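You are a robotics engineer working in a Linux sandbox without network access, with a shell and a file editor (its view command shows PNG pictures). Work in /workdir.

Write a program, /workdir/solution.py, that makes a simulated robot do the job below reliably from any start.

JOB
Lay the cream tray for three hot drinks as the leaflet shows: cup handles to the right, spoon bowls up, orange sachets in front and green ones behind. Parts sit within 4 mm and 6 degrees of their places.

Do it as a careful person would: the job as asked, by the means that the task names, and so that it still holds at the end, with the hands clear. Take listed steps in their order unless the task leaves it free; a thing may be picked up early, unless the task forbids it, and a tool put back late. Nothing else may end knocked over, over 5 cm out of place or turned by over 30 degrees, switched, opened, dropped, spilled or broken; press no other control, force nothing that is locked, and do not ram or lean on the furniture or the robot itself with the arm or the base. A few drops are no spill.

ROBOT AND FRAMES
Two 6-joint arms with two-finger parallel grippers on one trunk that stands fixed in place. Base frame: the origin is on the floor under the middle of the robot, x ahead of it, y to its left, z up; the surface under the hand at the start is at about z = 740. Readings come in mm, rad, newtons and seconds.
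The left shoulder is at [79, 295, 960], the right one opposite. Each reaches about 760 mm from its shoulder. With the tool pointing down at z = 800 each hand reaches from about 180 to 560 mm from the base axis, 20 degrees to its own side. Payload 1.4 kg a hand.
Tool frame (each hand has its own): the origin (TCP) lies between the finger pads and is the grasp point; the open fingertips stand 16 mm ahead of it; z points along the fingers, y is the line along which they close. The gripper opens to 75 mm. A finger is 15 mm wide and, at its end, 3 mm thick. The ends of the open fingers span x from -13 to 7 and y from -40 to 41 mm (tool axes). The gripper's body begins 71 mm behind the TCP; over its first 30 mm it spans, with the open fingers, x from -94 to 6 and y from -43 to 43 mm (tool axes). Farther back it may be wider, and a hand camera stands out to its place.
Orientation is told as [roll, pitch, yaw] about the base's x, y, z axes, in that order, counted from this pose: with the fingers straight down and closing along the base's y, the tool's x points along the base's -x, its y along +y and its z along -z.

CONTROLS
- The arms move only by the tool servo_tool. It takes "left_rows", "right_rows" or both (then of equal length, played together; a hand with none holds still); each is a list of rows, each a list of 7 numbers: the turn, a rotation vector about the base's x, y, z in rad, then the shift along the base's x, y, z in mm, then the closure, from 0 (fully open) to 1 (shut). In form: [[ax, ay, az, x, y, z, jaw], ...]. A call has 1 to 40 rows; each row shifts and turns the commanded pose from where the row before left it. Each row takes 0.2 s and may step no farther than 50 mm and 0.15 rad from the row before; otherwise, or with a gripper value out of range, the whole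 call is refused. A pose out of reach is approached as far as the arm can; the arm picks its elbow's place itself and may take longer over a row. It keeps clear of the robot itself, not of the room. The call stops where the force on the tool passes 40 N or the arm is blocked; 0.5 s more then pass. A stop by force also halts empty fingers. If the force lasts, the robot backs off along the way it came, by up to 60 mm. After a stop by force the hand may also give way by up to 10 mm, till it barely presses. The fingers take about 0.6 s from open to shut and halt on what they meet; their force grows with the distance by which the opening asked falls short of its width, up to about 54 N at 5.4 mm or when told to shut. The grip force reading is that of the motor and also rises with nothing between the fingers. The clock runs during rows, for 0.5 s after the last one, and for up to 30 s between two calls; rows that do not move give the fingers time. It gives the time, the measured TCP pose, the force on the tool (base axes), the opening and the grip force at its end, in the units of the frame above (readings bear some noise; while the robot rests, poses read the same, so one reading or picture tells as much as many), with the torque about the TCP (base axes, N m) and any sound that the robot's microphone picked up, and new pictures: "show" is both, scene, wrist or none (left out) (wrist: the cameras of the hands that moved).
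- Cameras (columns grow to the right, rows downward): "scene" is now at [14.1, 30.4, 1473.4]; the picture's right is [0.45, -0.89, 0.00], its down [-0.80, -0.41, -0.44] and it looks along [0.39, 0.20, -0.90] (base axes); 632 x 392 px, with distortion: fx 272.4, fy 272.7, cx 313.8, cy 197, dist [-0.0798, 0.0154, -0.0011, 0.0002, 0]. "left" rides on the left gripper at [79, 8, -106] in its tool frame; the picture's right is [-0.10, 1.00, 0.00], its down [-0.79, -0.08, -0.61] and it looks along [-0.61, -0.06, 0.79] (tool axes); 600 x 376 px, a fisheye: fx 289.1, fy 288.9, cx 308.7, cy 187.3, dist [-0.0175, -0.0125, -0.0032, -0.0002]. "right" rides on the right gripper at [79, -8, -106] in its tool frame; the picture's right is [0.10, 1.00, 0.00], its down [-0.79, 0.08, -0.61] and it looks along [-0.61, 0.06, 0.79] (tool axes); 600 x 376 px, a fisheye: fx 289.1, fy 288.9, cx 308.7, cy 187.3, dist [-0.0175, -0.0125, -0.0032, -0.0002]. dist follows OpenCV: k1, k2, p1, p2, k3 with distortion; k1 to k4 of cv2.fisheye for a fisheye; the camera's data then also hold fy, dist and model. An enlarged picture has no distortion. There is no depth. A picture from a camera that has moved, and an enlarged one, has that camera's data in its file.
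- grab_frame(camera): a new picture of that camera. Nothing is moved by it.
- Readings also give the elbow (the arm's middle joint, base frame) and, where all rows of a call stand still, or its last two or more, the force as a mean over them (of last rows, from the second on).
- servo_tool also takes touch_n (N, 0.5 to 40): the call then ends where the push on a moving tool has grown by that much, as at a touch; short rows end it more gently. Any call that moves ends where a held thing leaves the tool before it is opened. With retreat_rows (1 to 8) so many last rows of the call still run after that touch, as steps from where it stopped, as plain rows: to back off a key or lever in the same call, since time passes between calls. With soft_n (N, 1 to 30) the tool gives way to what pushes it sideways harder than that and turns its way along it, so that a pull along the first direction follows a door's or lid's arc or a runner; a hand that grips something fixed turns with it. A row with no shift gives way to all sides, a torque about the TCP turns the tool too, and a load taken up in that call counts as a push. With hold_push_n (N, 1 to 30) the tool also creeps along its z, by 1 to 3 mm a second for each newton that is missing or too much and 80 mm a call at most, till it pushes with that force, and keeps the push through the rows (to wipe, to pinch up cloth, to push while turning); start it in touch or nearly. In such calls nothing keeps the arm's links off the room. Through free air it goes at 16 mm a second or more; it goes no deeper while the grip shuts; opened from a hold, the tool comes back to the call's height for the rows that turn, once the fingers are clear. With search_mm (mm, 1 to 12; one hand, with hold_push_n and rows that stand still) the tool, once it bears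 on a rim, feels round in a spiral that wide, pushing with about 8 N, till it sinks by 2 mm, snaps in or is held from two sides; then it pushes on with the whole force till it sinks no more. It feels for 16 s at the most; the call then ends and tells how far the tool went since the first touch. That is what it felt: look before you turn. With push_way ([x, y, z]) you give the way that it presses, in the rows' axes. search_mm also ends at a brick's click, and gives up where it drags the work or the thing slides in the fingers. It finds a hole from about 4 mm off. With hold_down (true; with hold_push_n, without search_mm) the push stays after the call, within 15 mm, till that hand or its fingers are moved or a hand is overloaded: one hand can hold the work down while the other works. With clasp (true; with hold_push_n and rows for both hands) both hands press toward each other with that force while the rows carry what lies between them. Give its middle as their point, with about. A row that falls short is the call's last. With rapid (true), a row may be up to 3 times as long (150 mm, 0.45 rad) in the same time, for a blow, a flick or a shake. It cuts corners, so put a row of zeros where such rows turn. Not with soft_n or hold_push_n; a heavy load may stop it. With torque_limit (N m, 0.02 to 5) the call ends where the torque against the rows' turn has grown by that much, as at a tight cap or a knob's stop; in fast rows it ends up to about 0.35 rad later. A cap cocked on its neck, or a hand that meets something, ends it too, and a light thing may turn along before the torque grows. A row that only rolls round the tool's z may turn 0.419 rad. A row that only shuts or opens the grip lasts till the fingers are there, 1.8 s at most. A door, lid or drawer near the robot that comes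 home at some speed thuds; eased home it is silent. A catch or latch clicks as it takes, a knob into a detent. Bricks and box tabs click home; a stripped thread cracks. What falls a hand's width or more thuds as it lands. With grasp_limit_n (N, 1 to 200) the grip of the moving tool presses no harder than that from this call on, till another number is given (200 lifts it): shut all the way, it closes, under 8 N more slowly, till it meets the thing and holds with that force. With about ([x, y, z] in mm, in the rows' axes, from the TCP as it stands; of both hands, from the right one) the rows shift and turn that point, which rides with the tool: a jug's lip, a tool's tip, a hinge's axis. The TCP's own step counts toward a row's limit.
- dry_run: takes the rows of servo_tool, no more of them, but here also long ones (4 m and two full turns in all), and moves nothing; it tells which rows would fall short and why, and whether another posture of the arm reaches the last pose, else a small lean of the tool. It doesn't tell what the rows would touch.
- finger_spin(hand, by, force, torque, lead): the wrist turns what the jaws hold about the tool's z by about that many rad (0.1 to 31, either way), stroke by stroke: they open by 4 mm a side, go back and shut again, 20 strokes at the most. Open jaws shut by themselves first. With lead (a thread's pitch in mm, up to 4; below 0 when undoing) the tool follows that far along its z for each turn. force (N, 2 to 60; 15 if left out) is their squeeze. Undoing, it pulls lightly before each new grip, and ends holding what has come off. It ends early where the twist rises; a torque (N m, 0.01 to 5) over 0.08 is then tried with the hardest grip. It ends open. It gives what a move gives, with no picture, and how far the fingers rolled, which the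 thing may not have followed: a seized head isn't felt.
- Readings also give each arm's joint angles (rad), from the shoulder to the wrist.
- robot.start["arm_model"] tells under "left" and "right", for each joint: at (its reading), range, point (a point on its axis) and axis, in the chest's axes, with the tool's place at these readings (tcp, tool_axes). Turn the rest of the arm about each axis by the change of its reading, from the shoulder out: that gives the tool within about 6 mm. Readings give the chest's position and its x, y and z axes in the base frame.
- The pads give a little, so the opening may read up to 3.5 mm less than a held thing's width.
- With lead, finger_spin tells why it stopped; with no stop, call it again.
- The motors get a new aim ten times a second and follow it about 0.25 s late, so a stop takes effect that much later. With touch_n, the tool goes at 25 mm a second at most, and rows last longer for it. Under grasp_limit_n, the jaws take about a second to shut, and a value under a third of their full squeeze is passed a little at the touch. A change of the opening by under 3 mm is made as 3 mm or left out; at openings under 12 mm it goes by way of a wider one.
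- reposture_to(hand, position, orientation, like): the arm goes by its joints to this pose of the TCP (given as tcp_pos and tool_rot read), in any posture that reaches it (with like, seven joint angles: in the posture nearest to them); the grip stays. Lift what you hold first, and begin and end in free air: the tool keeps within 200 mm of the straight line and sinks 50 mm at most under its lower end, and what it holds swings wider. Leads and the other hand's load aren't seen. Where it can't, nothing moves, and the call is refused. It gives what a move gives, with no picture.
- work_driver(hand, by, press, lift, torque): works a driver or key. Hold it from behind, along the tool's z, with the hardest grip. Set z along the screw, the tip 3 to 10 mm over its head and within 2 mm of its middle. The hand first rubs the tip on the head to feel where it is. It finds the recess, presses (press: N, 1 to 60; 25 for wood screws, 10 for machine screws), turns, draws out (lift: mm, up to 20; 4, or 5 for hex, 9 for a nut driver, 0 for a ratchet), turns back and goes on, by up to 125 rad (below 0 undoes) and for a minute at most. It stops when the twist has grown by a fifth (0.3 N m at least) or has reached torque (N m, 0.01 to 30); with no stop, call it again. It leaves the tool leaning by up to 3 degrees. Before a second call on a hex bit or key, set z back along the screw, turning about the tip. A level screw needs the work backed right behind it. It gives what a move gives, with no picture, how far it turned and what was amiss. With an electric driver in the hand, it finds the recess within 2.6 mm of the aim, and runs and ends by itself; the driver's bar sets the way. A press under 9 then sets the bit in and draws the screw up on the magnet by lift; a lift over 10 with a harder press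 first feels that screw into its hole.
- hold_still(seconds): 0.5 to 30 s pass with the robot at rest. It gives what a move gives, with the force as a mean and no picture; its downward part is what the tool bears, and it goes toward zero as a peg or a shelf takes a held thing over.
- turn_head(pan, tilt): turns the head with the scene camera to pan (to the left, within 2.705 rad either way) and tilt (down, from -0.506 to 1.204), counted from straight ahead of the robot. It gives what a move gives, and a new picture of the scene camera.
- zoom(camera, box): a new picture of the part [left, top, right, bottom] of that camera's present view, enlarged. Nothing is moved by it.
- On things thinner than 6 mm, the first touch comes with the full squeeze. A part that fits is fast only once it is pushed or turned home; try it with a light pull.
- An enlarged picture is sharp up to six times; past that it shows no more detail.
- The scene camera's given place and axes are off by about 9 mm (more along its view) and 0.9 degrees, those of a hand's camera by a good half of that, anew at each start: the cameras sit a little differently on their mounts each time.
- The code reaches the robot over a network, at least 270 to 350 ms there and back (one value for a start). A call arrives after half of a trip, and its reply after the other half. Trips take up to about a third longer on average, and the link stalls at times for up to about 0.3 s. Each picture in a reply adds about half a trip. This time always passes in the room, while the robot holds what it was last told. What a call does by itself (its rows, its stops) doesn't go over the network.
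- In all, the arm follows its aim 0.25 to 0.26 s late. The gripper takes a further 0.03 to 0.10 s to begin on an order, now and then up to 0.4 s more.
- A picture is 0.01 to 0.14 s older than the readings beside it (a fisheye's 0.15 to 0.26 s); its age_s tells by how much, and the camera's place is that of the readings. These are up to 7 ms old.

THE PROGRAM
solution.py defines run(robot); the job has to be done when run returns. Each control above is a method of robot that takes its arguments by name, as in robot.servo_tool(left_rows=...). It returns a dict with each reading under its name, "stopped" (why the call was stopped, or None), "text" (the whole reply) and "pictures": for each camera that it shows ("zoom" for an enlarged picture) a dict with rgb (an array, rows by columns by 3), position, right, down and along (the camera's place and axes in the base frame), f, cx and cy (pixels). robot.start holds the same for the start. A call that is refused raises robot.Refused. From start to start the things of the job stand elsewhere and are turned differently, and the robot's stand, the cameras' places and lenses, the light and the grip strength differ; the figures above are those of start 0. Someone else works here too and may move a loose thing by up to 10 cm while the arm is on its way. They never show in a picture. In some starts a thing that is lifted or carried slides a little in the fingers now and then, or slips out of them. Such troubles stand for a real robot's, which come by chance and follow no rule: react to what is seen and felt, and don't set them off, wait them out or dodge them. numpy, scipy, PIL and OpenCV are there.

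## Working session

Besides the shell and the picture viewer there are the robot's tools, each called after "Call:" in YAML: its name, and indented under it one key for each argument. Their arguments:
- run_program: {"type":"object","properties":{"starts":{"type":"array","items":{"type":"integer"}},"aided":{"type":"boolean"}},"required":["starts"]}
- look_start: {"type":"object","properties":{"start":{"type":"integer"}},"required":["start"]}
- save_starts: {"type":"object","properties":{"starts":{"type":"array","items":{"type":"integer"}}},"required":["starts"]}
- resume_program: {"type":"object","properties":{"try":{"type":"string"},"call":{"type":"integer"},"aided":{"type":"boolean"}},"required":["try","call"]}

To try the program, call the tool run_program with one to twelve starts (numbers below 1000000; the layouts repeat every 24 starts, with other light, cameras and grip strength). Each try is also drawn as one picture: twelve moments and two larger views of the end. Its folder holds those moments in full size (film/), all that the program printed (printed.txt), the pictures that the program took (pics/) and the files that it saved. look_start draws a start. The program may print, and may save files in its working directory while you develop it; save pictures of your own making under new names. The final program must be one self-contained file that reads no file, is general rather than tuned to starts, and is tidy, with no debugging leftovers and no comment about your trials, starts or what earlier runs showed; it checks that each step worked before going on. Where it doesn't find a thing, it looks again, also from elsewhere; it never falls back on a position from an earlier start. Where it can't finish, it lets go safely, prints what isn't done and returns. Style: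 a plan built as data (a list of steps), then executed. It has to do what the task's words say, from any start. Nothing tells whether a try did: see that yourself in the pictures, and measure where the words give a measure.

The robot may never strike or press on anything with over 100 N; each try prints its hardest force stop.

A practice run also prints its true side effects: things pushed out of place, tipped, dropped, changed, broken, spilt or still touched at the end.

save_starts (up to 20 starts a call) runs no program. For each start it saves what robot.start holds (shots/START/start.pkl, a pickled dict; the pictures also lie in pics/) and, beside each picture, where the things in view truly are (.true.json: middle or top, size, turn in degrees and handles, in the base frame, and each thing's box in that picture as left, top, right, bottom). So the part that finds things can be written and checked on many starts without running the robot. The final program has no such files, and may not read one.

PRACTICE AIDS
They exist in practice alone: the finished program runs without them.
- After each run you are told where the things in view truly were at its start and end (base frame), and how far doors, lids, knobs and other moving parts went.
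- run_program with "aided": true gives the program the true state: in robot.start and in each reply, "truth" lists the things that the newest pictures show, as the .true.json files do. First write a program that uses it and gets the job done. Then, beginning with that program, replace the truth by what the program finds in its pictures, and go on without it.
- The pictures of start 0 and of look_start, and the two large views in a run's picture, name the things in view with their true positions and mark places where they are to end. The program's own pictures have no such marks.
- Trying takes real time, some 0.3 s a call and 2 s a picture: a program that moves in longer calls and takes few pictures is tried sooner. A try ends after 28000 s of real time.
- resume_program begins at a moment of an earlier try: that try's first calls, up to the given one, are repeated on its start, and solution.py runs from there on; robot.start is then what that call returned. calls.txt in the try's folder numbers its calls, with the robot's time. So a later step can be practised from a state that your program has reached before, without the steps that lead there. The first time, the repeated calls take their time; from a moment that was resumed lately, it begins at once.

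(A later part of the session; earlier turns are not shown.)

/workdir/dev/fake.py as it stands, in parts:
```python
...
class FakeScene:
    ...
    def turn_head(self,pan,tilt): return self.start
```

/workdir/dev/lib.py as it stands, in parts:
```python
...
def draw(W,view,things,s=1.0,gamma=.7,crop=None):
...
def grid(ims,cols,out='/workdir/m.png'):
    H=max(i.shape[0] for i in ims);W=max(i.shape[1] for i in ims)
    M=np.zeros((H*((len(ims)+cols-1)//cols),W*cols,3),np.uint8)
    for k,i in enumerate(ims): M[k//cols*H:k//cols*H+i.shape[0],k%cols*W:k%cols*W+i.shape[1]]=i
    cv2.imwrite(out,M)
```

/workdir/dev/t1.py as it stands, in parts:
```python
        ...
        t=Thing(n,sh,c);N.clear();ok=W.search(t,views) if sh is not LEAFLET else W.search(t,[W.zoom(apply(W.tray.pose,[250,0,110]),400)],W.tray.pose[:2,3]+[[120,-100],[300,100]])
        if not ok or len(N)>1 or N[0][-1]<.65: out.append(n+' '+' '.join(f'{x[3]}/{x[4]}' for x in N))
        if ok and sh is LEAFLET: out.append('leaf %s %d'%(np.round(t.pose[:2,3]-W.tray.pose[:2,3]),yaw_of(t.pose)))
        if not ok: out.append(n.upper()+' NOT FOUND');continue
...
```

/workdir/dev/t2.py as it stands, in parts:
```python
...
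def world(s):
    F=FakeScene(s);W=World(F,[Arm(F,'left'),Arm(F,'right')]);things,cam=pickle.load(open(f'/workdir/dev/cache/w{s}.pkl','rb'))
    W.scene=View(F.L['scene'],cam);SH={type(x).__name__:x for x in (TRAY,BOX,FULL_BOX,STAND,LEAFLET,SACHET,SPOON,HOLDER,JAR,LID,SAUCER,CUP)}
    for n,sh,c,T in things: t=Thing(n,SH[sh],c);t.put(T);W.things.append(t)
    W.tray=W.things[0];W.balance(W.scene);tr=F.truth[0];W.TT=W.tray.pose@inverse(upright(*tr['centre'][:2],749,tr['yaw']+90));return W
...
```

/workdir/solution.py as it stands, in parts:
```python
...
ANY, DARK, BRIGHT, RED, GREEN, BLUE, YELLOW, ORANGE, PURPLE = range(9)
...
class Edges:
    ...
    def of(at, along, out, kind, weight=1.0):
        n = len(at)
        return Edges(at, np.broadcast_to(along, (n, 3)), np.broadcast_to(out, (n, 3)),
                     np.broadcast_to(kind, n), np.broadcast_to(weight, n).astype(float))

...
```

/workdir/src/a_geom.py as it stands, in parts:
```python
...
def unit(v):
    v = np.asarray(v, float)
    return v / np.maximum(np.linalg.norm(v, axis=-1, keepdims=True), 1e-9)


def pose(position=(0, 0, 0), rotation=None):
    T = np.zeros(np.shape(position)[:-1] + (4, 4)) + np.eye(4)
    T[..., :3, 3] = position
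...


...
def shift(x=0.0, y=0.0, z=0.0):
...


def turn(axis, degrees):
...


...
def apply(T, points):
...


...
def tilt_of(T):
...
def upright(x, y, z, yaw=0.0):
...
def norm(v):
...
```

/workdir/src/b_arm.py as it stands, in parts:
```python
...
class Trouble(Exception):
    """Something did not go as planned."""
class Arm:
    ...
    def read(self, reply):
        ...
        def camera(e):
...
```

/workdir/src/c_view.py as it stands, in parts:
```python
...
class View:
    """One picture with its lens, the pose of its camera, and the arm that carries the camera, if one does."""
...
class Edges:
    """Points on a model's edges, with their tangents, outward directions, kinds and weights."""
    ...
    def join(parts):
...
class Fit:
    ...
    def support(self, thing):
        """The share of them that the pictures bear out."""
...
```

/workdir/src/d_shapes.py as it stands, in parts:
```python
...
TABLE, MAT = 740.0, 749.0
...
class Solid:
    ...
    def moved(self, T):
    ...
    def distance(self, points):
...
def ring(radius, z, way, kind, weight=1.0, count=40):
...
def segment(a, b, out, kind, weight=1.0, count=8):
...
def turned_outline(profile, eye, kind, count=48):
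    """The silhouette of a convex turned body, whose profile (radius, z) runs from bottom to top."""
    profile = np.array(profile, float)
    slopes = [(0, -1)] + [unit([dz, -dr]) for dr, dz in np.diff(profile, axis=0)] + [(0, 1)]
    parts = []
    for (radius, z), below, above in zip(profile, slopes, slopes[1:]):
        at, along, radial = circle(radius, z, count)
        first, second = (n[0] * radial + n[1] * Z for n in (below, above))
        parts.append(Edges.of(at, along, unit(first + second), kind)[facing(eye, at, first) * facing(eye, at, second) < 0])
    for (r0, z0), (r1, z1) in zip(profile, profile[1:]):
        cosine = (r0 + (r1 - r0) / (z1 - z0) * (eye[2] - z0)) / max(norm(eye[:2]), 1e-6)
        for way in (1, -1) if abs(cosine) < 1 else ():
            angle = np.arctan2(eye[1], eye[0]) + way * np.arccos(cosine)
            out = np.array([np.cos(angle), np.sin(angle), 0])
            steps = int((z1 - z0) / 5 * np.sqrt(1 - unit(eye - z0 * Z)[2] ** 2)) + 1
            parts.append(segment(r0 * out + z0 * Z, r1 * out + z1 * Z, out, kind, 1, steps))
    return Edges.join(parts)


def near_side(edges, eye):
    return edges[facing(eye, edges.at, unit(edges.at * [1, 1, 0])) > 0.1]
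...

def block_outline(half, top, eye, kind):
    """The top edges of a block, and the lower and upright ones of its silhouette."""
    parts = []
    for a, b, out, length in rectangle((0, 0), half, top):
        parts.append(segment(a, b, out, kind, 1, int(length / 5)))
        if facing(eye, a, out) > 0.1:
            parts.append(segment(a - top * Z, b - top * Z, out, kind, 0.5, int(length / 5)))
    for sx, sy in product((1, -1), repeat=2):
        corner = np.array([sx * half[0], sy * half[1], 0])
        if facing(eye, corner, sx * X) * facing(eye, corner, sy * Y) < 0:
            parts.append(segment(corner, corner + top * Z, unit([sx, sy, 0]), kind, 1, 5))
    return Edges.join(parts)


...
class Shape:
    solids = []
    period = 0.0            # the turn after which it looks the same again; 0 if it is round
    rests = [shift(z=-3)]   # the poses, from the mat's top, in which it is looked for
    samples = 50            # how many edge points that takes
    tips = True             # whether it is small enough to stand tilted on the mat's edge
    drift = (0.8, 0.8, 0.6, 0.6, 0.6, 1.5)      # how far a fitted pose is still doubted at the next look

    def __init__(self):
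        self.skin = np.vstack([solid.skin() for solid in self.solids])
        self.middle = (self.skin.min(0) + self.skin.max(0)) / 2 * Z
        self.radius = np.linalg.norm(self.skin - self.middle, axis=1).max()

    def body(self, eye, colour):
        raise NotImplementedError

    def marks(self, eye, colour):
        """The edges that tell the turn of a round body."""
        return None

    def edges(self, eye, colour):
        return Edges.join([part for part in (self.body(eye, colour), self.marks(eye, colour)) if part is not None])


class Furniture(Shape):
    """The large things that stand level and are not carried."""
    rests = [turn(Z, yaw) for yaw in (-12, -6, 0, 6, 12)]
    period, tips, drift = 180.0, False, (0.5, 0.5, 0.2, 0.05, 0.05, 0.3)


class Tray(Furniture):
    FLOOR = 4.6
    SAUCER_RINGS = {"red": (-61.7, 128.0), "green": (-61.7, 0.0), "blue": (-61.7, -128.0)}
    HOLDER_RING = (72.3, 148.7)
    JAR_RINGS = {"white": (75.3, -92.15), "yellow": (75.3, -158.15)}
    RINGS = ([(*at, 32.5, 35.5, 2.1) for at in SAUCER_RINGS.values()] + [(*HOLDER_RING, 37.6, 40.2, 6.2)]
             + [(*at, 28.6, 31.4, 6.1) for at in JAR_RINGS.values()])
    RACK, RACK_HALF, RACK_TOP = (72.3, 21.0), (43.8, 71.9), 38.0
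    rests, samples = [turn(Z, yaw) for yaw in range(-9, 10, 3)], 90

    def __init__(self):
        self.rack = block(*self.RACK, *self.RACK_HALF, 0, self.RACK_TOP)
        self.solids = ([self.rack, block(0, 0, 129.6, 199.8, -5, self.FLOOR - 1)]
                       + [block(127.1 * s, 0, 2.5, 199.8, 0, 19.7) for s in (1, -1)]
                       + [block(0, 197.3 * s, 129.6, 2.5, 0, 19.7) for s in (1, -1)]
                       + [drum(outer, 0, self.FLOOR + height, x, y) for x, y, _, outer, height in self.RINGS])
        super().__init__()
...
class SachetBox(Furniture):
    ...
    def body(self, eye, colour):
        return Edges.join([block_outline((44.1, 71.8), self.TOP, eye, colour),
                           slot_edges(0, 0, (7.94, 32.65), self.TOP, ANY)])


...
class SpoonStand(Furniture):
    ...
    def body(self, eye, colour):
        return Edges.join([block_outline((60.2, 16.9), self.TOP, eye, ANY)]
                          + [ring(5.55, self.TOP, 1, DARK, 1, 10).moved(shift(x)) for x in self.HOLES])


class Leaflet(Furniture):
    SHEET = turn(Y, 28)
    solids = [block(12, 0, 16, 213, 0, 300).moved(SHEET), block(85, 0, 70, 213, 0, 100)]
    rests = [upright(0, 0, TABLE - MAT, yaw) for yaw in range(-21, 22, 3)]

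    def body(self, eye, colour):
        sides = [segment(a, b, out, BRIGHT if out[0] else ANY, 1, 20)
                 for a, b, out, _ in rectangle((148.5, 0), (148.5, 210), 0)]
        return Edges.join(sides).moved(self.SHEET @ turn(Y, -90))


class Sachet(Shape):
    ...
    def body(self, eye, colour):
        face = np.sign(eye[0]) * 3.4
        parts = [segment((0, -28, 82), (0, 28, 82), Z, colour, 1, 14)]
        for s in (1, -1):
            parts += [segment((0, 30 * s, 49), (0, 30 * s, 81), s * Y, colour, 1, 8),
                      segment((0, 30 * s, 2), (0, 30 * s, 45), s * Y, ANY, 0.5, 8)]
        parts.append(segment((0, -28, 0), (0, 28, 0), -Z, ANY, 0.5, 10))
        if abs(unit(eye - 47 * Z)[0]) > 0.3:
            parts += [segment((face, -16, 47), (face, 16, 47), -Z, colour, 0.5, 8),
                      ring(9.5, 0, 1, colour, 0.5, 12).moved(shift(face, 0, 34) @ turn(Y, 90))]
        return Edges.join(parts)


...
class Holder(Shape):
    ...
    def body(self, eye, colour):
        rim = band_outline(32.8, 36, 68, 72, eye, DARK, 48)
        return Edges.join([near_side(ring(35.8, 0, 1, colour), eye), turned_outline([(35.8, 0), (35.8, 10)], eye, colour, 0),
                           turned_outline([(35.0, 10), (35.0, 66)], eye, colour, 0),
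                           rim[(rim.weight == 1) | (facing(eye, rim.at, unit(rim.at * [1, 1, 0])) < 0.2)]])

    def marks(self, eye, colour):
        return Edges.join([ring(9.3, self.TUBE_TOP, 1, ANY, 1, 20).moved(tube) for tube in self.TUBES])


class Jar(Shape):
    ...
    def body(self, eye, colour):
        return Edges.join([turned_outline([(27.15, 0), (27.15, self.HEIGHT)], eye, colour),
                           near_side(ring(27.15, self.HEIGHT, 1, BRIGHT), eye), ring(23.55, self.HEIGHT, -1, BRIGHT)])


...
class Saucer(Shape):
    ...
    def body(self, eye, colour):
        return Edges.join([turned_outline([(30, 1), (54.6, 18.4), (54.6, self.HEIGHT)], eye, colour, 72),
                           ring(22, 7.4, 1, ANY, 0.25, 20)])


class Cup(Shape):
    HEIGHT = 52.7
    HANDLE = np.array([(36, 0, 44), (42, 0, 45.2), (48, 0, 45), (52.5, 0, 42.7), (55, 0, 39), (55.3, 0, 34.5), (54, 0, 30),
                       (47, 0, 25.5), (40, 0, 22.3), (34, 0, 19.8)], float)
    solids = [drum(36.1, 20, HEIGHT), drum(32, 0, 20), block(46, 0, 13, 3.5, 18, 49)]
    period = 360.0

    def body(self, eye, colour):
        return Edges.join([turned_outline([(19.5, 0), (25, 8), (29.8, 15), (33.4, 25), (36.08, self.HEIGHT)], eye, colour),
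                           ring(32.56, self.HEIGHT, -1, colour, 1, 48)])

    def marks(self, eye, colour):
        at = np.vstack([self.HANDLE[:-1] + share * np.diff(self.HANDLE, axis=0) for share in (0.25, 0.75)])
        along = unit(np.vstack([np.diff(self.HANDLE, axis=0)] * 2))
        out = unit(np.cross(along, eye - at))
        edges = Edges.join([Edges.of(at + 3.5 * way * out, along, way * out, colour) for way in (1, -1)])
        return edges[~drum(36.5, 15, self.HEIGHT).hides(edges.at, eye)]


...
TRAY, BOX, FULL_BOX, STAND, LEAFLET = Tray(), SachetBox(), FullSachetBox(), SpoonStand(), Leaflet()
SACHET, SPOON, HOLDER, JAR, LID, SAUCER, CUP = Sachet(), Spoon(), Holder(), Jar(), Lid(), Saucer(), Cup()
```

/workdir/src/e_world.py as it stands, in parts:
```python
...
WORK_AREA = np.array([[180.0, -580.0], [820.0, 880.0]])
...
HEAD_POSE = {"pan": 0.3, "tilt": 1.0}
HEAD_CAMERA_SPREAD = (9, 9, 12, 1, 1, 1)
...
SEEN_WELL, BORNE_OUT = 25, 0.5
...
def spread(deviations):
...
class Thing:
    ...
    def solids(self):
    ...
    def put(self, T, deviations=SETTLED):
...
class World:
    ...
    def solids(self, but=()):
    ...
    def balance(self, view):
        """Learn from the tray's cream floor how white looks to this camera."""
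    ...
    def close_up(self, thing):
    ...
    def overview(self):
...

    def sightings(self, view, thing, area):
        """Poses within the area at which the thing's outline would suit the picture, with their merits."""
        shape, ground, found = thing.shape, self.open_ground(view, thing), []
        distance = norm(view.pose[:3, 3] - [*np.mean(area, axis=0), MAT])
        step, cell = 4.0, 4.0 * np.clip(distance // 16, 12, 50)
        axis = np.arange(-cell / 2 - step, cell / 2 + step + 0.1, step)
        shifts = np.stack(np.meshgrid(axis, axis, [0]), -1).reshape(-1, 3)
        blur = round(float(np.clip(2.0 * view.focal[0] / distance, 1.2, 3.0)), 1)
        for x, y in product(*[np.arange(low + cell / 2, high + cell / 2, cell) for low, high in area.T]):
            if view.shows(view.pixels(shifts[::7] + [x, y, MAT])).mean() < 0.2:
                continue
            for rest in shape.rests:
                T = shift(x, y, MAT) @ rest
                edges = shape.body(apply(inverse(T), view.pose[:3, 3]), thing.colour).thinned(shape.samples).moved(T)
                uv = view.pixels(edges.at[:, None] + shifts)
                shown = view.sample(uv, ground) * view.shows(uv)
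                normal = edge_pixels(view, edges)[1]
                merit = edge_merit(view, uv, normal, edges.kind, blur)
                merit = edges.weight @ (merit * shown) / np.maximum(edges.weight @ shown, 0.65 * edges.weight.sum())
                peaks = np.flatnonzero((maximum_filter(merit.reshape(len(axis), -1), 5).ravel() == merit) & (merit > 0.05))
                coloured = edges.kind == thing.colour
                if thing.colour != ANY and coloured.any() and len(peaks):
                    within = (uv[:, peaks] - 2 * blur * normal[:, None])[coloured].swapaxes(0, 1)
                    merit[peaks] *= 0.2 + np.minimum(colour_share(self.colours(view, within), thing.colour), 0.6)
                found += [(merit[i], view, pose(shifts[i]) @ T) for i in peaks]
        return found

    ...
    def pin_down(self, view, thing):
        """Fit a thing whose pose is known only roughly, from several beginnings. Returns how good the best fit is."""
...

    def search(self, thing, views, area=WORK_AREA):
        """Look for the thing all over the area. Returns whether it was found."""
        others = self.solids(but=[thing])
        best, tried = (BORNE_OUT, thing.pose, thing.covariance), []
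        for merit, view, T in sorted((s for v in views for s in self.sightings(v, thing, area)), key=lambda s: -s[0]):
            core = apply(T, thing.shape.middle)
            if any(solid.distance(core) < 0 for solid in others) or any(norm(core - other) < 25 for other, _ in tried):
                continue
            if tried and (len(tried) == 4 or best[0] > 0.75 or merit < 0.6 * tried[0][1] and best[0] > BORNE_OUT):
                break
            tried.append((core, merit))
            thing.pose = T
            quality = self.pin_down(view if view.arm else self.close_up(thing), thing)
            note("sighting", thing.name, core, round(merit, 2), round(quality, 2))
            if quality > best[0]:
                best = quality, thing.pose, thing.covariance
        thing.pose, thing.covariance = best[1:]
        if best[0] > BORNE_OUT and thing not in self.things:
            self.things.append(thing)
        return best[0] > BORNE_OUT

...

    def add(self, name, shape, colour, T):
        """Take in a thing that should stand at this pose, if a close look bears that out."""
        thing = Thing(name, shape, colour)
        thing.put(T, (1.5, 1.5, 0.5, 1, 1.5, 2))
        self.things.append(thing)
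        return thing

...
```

```bash
cd /workdir && python3 - <<'EOF'
s=open('src/d_shapes.py').read()
s=s.replace("def block_outline(half, top, eye, kind):","def block_outline(half, bottom, top, eye, kind):")
s=s.replace("segment(a - top * Z, b - top * Z, out, kind, 0.5, int(length / 5))","segment(a + (bottom - top) * Z, b + (bottom - top) * Z, out, kind, 0.3, int(length / 10))")
s=s.replace("block_outline((44.1, 71.8), self.TOP","block_outline((44.1, 71.8), 1.8, self.TOP").replace("block_outline((60.2, 16.9), self.TOP","block_outline((60.2, 16.9), 0.5, self.TOP")
a=s.index("        face = np.sign(eye[0]) * 3.4");b=s.index("        return Edges.join(parts)\n\n\nclass Spoon")
s=s[:a]+'''        face = np.sign(eye[0]) * 3.0
        parts = [segment((0, -28, 82.5), (0, 28, 82.5), Z, colour, 1, 14), segment((0, -28, 0), (0, 28, 0), -Z, ANY, 0.5, 10)]
        z = np.arange(2.0, 82.0, 4.0)
        for s in (1, -1):
            at = np.c_[0 * z, s * (27.8 + 2.2 * (z / 41 - 1) ** 2), z]
            parts.append(Edges.of(at, Z, s * Y, np.where(z > 49, colour, ANY), np.where(z > 49, 1, 0.5)))
        if abs(unit(eye - 49 * Z)[0]) > 0.3:
            parts += [segment((face, -16, 49.3), (face, 16, 49.3), -Z, colour, 0.5, 8),
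                      ring(9.5, 0, 1, colour, 0.5, 12).moved(shift(face, 0, 36.3) @ turn(Y, 90))]
'''+s[b:]
s=s.replace("near_side(ring(35.8, 0, 1, colour), eye), turned_outline([(35.8, 0), (35.8, 10)], eye, colour, 0),","near_side(ring(35.2, 1, 1, colour), eye), turned_outline([(35.3, 1), (35.3, 10)], eye, colour, 0),")
s=s.replace("turned_outline([(27.15, 0), (27.15, self.HEIGHT)], eye, colour)","turned_outline([(26.8, 1), (27.0, self.HEIGHT)], eye, colour)").replace("ring(27.15, self.HEIGHT, 1, BRIGHT)","ring(27.0, self.HEIGHT, 1, BRIGHT)").replace("ring(23.55,","ring(23.4,")
s=s.replace('''        return Edges.join([turned_outline([(30, 1), (54.6, 18.4), (54.6, self.HEIGHT)], eye, colour, 72),
                           ring(22, 7.4, 1, ANY, 0.25, 20)])''','''        return turned_outline([(30, 1), (54.6, 18.9), (54.6, self.HEIGHT)], eye, colour, 72)''')
s=s.replace('''turned_outline([(19.5, 0), (25, 8), (29.8, 15), (33.4, 25), (36.08, self.HEIGHT)], eye, colour),
                           ring(32.56''','''turned_outline(self.PROFILE, eye, colour), ring(32.56''').replace("    HEIGHT = 52.7\n","    HEIGHT = 52.7\n    PROFILE = [(19.5, 0), (25, 8), (29.6, 15), (32.5, 25), (34.6, 38), (36.08, HEIGHT)]\n")
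s=s.replace("        return Edges.join([ring(9.3, self.TUBE_TOP, 1, ANY, 1, 20).moved(tube) for tube in self.TUBES])","""        edges = Edges.join([ring(9.5, self.TUBE_TOP, 1, ANY, 1, 20).moved(tube) for tube in self.TUBES])
        through_mouth = edges.at + (eye - edges.at) * (self.HEIGHT - self.TUBE_TOP) / (eye[2] - self.TUBE_TOP)
        return edges[np.hypot(through_mouth[:, 0], through_mouth[:, 1]) < 32]""")
open('src/d_shapes.py','w').write(s)
EOF
cat > /tmp/d.py <<'EOF'
exec(open('/workdir/dev/t2.py').read().split("if __name__")[0])
ims=[]
def note(*a):print(a)
for s,n,sh,c,xy in ((2,'white jar',JAR,WHITE,(290,620)),(14,'white jar',JAR,WHITE,(290,620)),(15,'white jar',JAR,WHITE,(290,720)),(9,'red saucer',SAUCER,RED,(420,700))):
    W=world(s);t=Thing(n,sh,c);v=W.overview()[0];S=sorted(W.sightings(v,t,WORK_AREA),key=lambda x:-x[0])
    print(s,[(round(m,2),T[:2,3].round().tolist()) for m,_,T in S[:5]],[(k,round(m,2),T[:2,3].round().tolist()) for k,(m,_,T) in enumerate(S) if norm(T[:2,3]-xy)<90][:3],W.whites)
    t.pose=[T for m,_,T in S if norm(T[:2,3]-xy)<90][0];ims.append(draw(W,v,[t],4,crop=(t.middle,200)));print(W.pin_down(W.close_up(t),t),t.pose[:3,3],tilt_of(t.pose));ims.append(draw(W,W.close_up(t),[t],1.5,crop=(t.middle,200)))
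grid(ims,4)
EOF
python3 /tmp/d.py
```

```text
2 [(np.float64(0.21), [340.0, 80.0]), (np.float64(0.19), [336.0, 212.0]), (np.float64(0.18), [332.0, 216.0]), (np.float64(0.16), [336.0, 332.0]), (np.float64(0.16), [240.0, 688.0])] [(4, np.float64(0.16), [240.0, 688.0]), (38, np.float64(0.07), [320.0, 704.0]), (69, np.float64(0.06), [296.0, 700.0])] {None: array([231.11, 218.78, 210.01])}
0.9112903225806451 [239.08 693.29 740.03] 13.461765689295795
14 [(np.float64(0.21), [392.0, 140.0]), (np.float64(0.19), [396.0, 260.0]), (np.float64(0.17), [288.0, 612.0]), (np.float64(0.17), [380.0, 132.0]), (np.float64(0.16), [380.0, 252.0])] [(2, np.float64(0.17), [288.0, 612.0]), (18, np.float64(0.11), [336.0, 624.0]), (21, np.float64(0.11), [288.0, 616.0])] {None: array([217.  , 205.96, 196.76])}
0.904 [288.51 606.66 743.04] 19.32966142513874
15 [(np.float64(0.2), [340.0, 264.0]), (np.float64(0.17), [344.0, 136.0]), (np.float64(0.17), [572.0, 116.0]), (np.float64(0.16), [192.0, 736.0]), (np.float64(0.16), [472.0, 112.0])] [(37, np.float64(0.08), [300.0, 752.0]), (111, np.float64(0.05), [248.0, 752.0]), (140, np.float64(0.04), [260.0, 752.0])] {None: array([253.41, 249.5 , 239.74])}
0.05982905982905983 [302.6  756.37 746.87] 2.0346567061541374
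9 [(np.float64(0.24), [380.0, 696.0]), (np.float64(0.23), [380.0, 696.0]), (np.float64(0.21), [376.0, 672.0]), (np.float64(0.21), [376.0, 672.0]), (np.float64(0.14), [504.0, 620.0])] [(0, np.float64(0.24), [380.0, 696.0]), (1, np.float64(0.23), [380.0, 696.0]), (2, np.float64(0.21), [376.0, 672.0])] {None: array([190.11, 190.98, 180.58])}
0.6219512195121951 [380.83 683.58 743.47] 18.38538736343648
```

View /workdir/m.png

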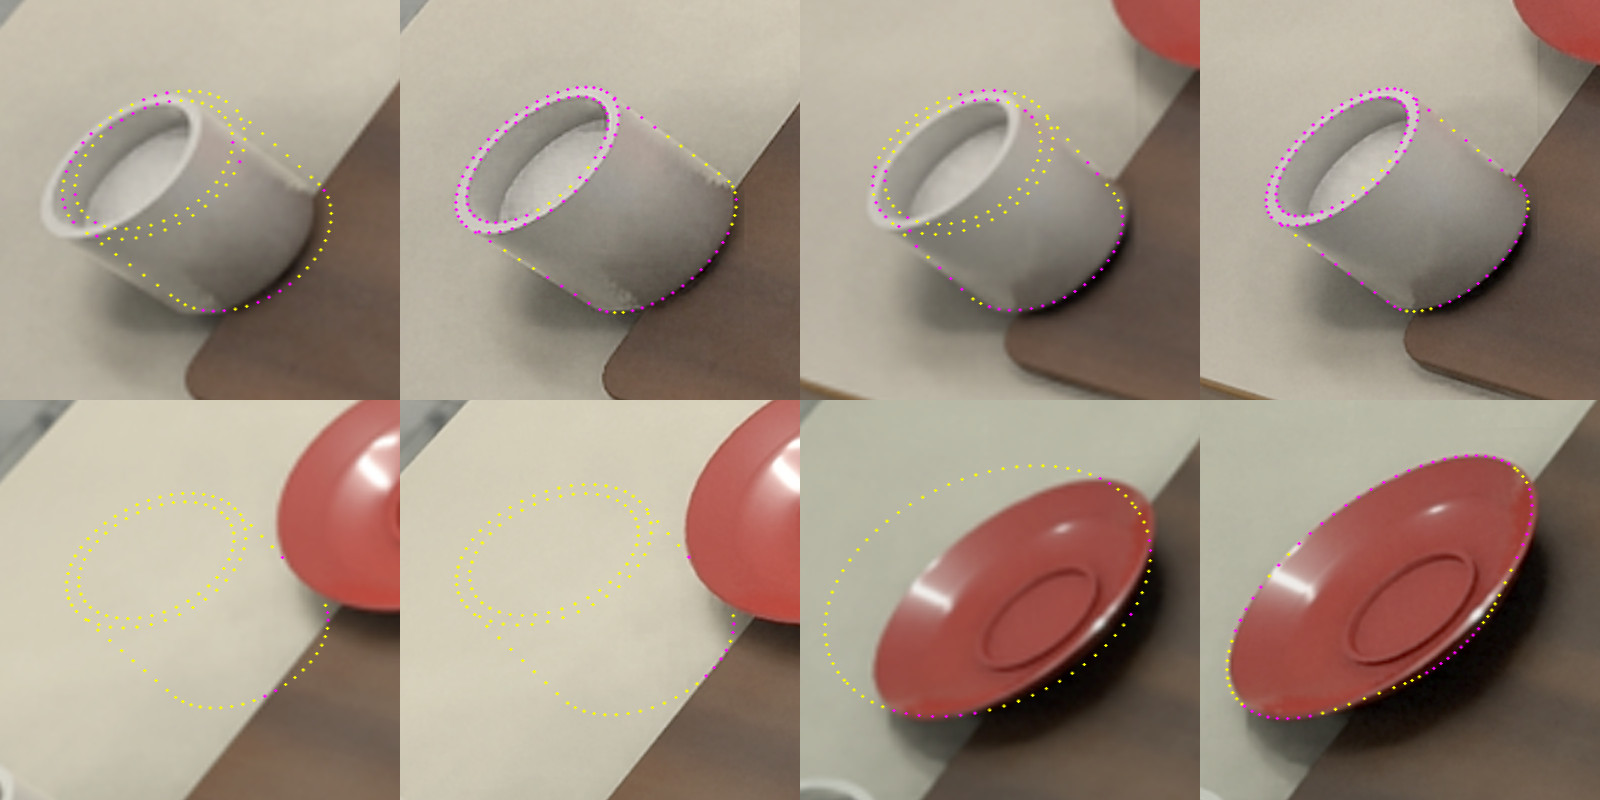

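```bash
cd /workdir && python3 - <<'EOF'
s=open('src/d_shapes.py').read()
s=s.replace('''    rests = [shift(z=-3)]   # the poses, from the mat's top, in which it is looked for
''','''    rests = [[shift(z=-3)], [shift(z=-5) @ turn(axis, 15) for axis in (X, -X, Y, -Y)]]    # looked for in these, in turn
''')
s=s.replace("rests = [turn(Z, yaw) for yaw in (-12, -6, 0, 6, 12)]","rests = [[turn(Z, yaw) for yaw in yaws] for yaws in ((-5, 0, 5), (-20, -15, -10, 10, 15, 20))]")
s=s.replace("rests, samples = [turn(Z, yaw) for yaw in range(-9, 10, 3)], 90","rests, samples = [[turn(Z, yaw) for yaw in yaws] for yaws in ((-3, 0, 3), (-12, -9, -6, 6, 9, 12))], 90")
s=s.replace("rests = [upright(0, 0, TABLE - MAT, yaw) for yaw in range(-21, 22, 3)]","rests = [[upright(0, 0, TABLE - MAT, yaw) for yaw in range(-21, 22, 3)]]")
open('src/d_shapes.py','w').write(s)
s=open('src/e_world.py').read()
s=s.replace("def sightings(self, view, thing, area):","def sightings(self, view, thing, area, rests):").replace("for rest in shape.rests:","for rest in rests:")
a=s.index("    def search(");b=s.index("    def add(")
s=s[:a]+'''    def candidates(self, thing, views, area, rests):
        """The few likeliest poses of the thing, each with the view that shows it."""
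        others, chosen = self.solids(but=[thing]), []
        found = sorted((s for view in views for s in self.sightings(view, thing, area, rests)), key=lambda s: -s[0])
        for merit, view, T in found:
            core = apply(T, thing.shape.middle)
            if len(chosen) == 4 or merit < 0.6 * found[0][0] and chosen:
                break
            if all(solid.distance(core) > 0 for solid in others) and all(norm(core - c) > 25 for c, _, _ in chosen):
                chosen.append((core, view, T))
        return [candidate[1:] for candidate in chosen]

    def search(self, thing, views, area=WORK_AREA):
        """Look for the thing all over the area. Returns whether it was found."""
        best = BORNE_OUT, thing.pose, thing.covariance
        for view, T in (c for rests in thing.shape.rests for c in self.candidates(thing, views, area, rests)):
            thing.pose = T
            quality = self.pin_down(view if view.arm else self.close_up(thing), thing)
            note("sighting", thing.name, T[:3, 3], 0, round(quality, 2))
            best = max(best, (quality, thing.pose, thing.covariance), key=lambda b: b[0])
            if quality > 0.7:
                break
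        thing.pose, thing.covariance = best[1:]
        if best[0] > BORNE_OUT and thing not in self.things:
            self.things.append(thing)
        return best[0] > BORNE_OUT

    def find_tray(self):
        """Find the tray, and by it the true pose of the head camera."""
        self.scene = View(self.robot.turn_head(**HEAD_POSE)["pictures"]["scene"])
        tray, views = Thing("tray", TRAY), self.overview()
        for _, T in (c for rests in TRAY.rests for c in self.candidates(tray, views, WORK_AREA, rests)):
            tray.put(T, (30, 30, 0.1, 0.02, 0.02, 4))
            view = self.close_up(tray)
            fit = self.fit([view], [tray], VERY_WIDE + WIDE, camera=spread(HEAD_CAMERA_SPREAD))
            if fit.support(tray) > 0.6:
                self.scene.pose, self.tray = view.pose, tray
                tray.covariance = spread(TRAY.drift)
                self.things.append(tray)
                self.balance(view)
                return
        raise Trouble("the tray is not in view")

'''+s[b:]
open('src/e_world.py','w').write(s)
s=open('dev/t1.py').read()
s=s.replace("f'{x[3]}/{x[4]}'","f'{x[4]}'").replace("N[0][-1]<.65","N[0][-1]<.7").replace("        if ok and sh is LEAFLET: out.append","        if ok and sh is LEAFLET and 0: out.append")
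open('dev/t1.py','w').write(s)
EOF
(python3 dev/t1.py 0 1 2 3 4 5 6 7 8 9 10 11 > /tmp/a.txt 2>&1 &) ; timeout 575 python3 dev/t1.py 12 13 14 15 16 17 18 19 20 21 22 23 > /tmp/b.txt 2>&1; cat /tmp/a.txt /tmp/b.txt
```

```text
0 28 1.0gpogpo0.8; 0.8; holder [-1. -2.  4.] dyaw -0 tilt 3/0
1 24 0.9gpogpo0.9; 0.9
2 28 1.0gpogpo0.8; 0.8; white jar 0.34 0.26 0.22 0.52 0.91; white lid 0.12 1.0; leaflet 0.7 0.54
3 23 0.9gpogpo0.8; 0.9; white lid 0.12 1.0
4 22 0.9gpogpo0.9; 0.8
5 26 0.9gpogpo0.7; 0.8; white lid 0.12 0.08 1.0; leaflet 0.64
6 27 0.9gpogpo0.7; 0.9; holder [-1. -1.  2.] dyaw 4 tilt 0/0
7 26 0.9gpogpo0.8; 0.8
8 26 0.9gpogpo0.7; 0.9; white lid 0.12 0.16 1.0
9 28 0.9gpogpo0.7; 0.9; red saucer 0.62 0.19 0.78; holder [-2. -3.  3.] dyaw 4 tilt 3/0
10 24 0.9gpogpo0.9; 0.9
11 24 0.9gpogpo0.8; 0.8; holder [-2. -2.  4.] dyaw -3 tilt 4/0; white lid 0.12 0.12 1.0; leaflet 0.59
12 31 0.9gpogpo0.8; 1.0; white jar 0.38 0.25 0.22 0.25 0.86
13 23 1.0gpogpo0.8; 0.9
14 25 1.0gpogpo0.8; 0.9; holder [-1. -2.  2.] dyaw 5 tilt 2/0; white jar 0.23 0.24 0.22 0.9
15 32 0.9gpogpo0.7; 1.0; red saucer 0.66 0.65; holder 0.58 0.79; holder [-2. -3.  4.] dyaw 4 tilt 9/9; white jar 0.09 0.24 0.24 0.28 0.88; leaflet 0.69
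16 23 0.9gpogpo0.9; 0.9
17 25 0.9gpogpo0.8; 0.9
18 25 0.9gpogpo0.7; 0.8; leaflet 0.57
19 25 0.9gpogpo0.9; 0.9
20 25 0.9gpogpo0.8; 0.8; holder [-0. -1.  2.] dyaw 4 tilt 2/0
21 27 1.0gpogpo0.8; 0.9; red saucer 0.62 0.57; leaflet 0.61
22 26 0.9gpogpo0.8; 0.9; holder [-4. -2.  3.] dyaw -6 tilt 13/13
23 26 0.9gpogpo0.9; 0.9
```

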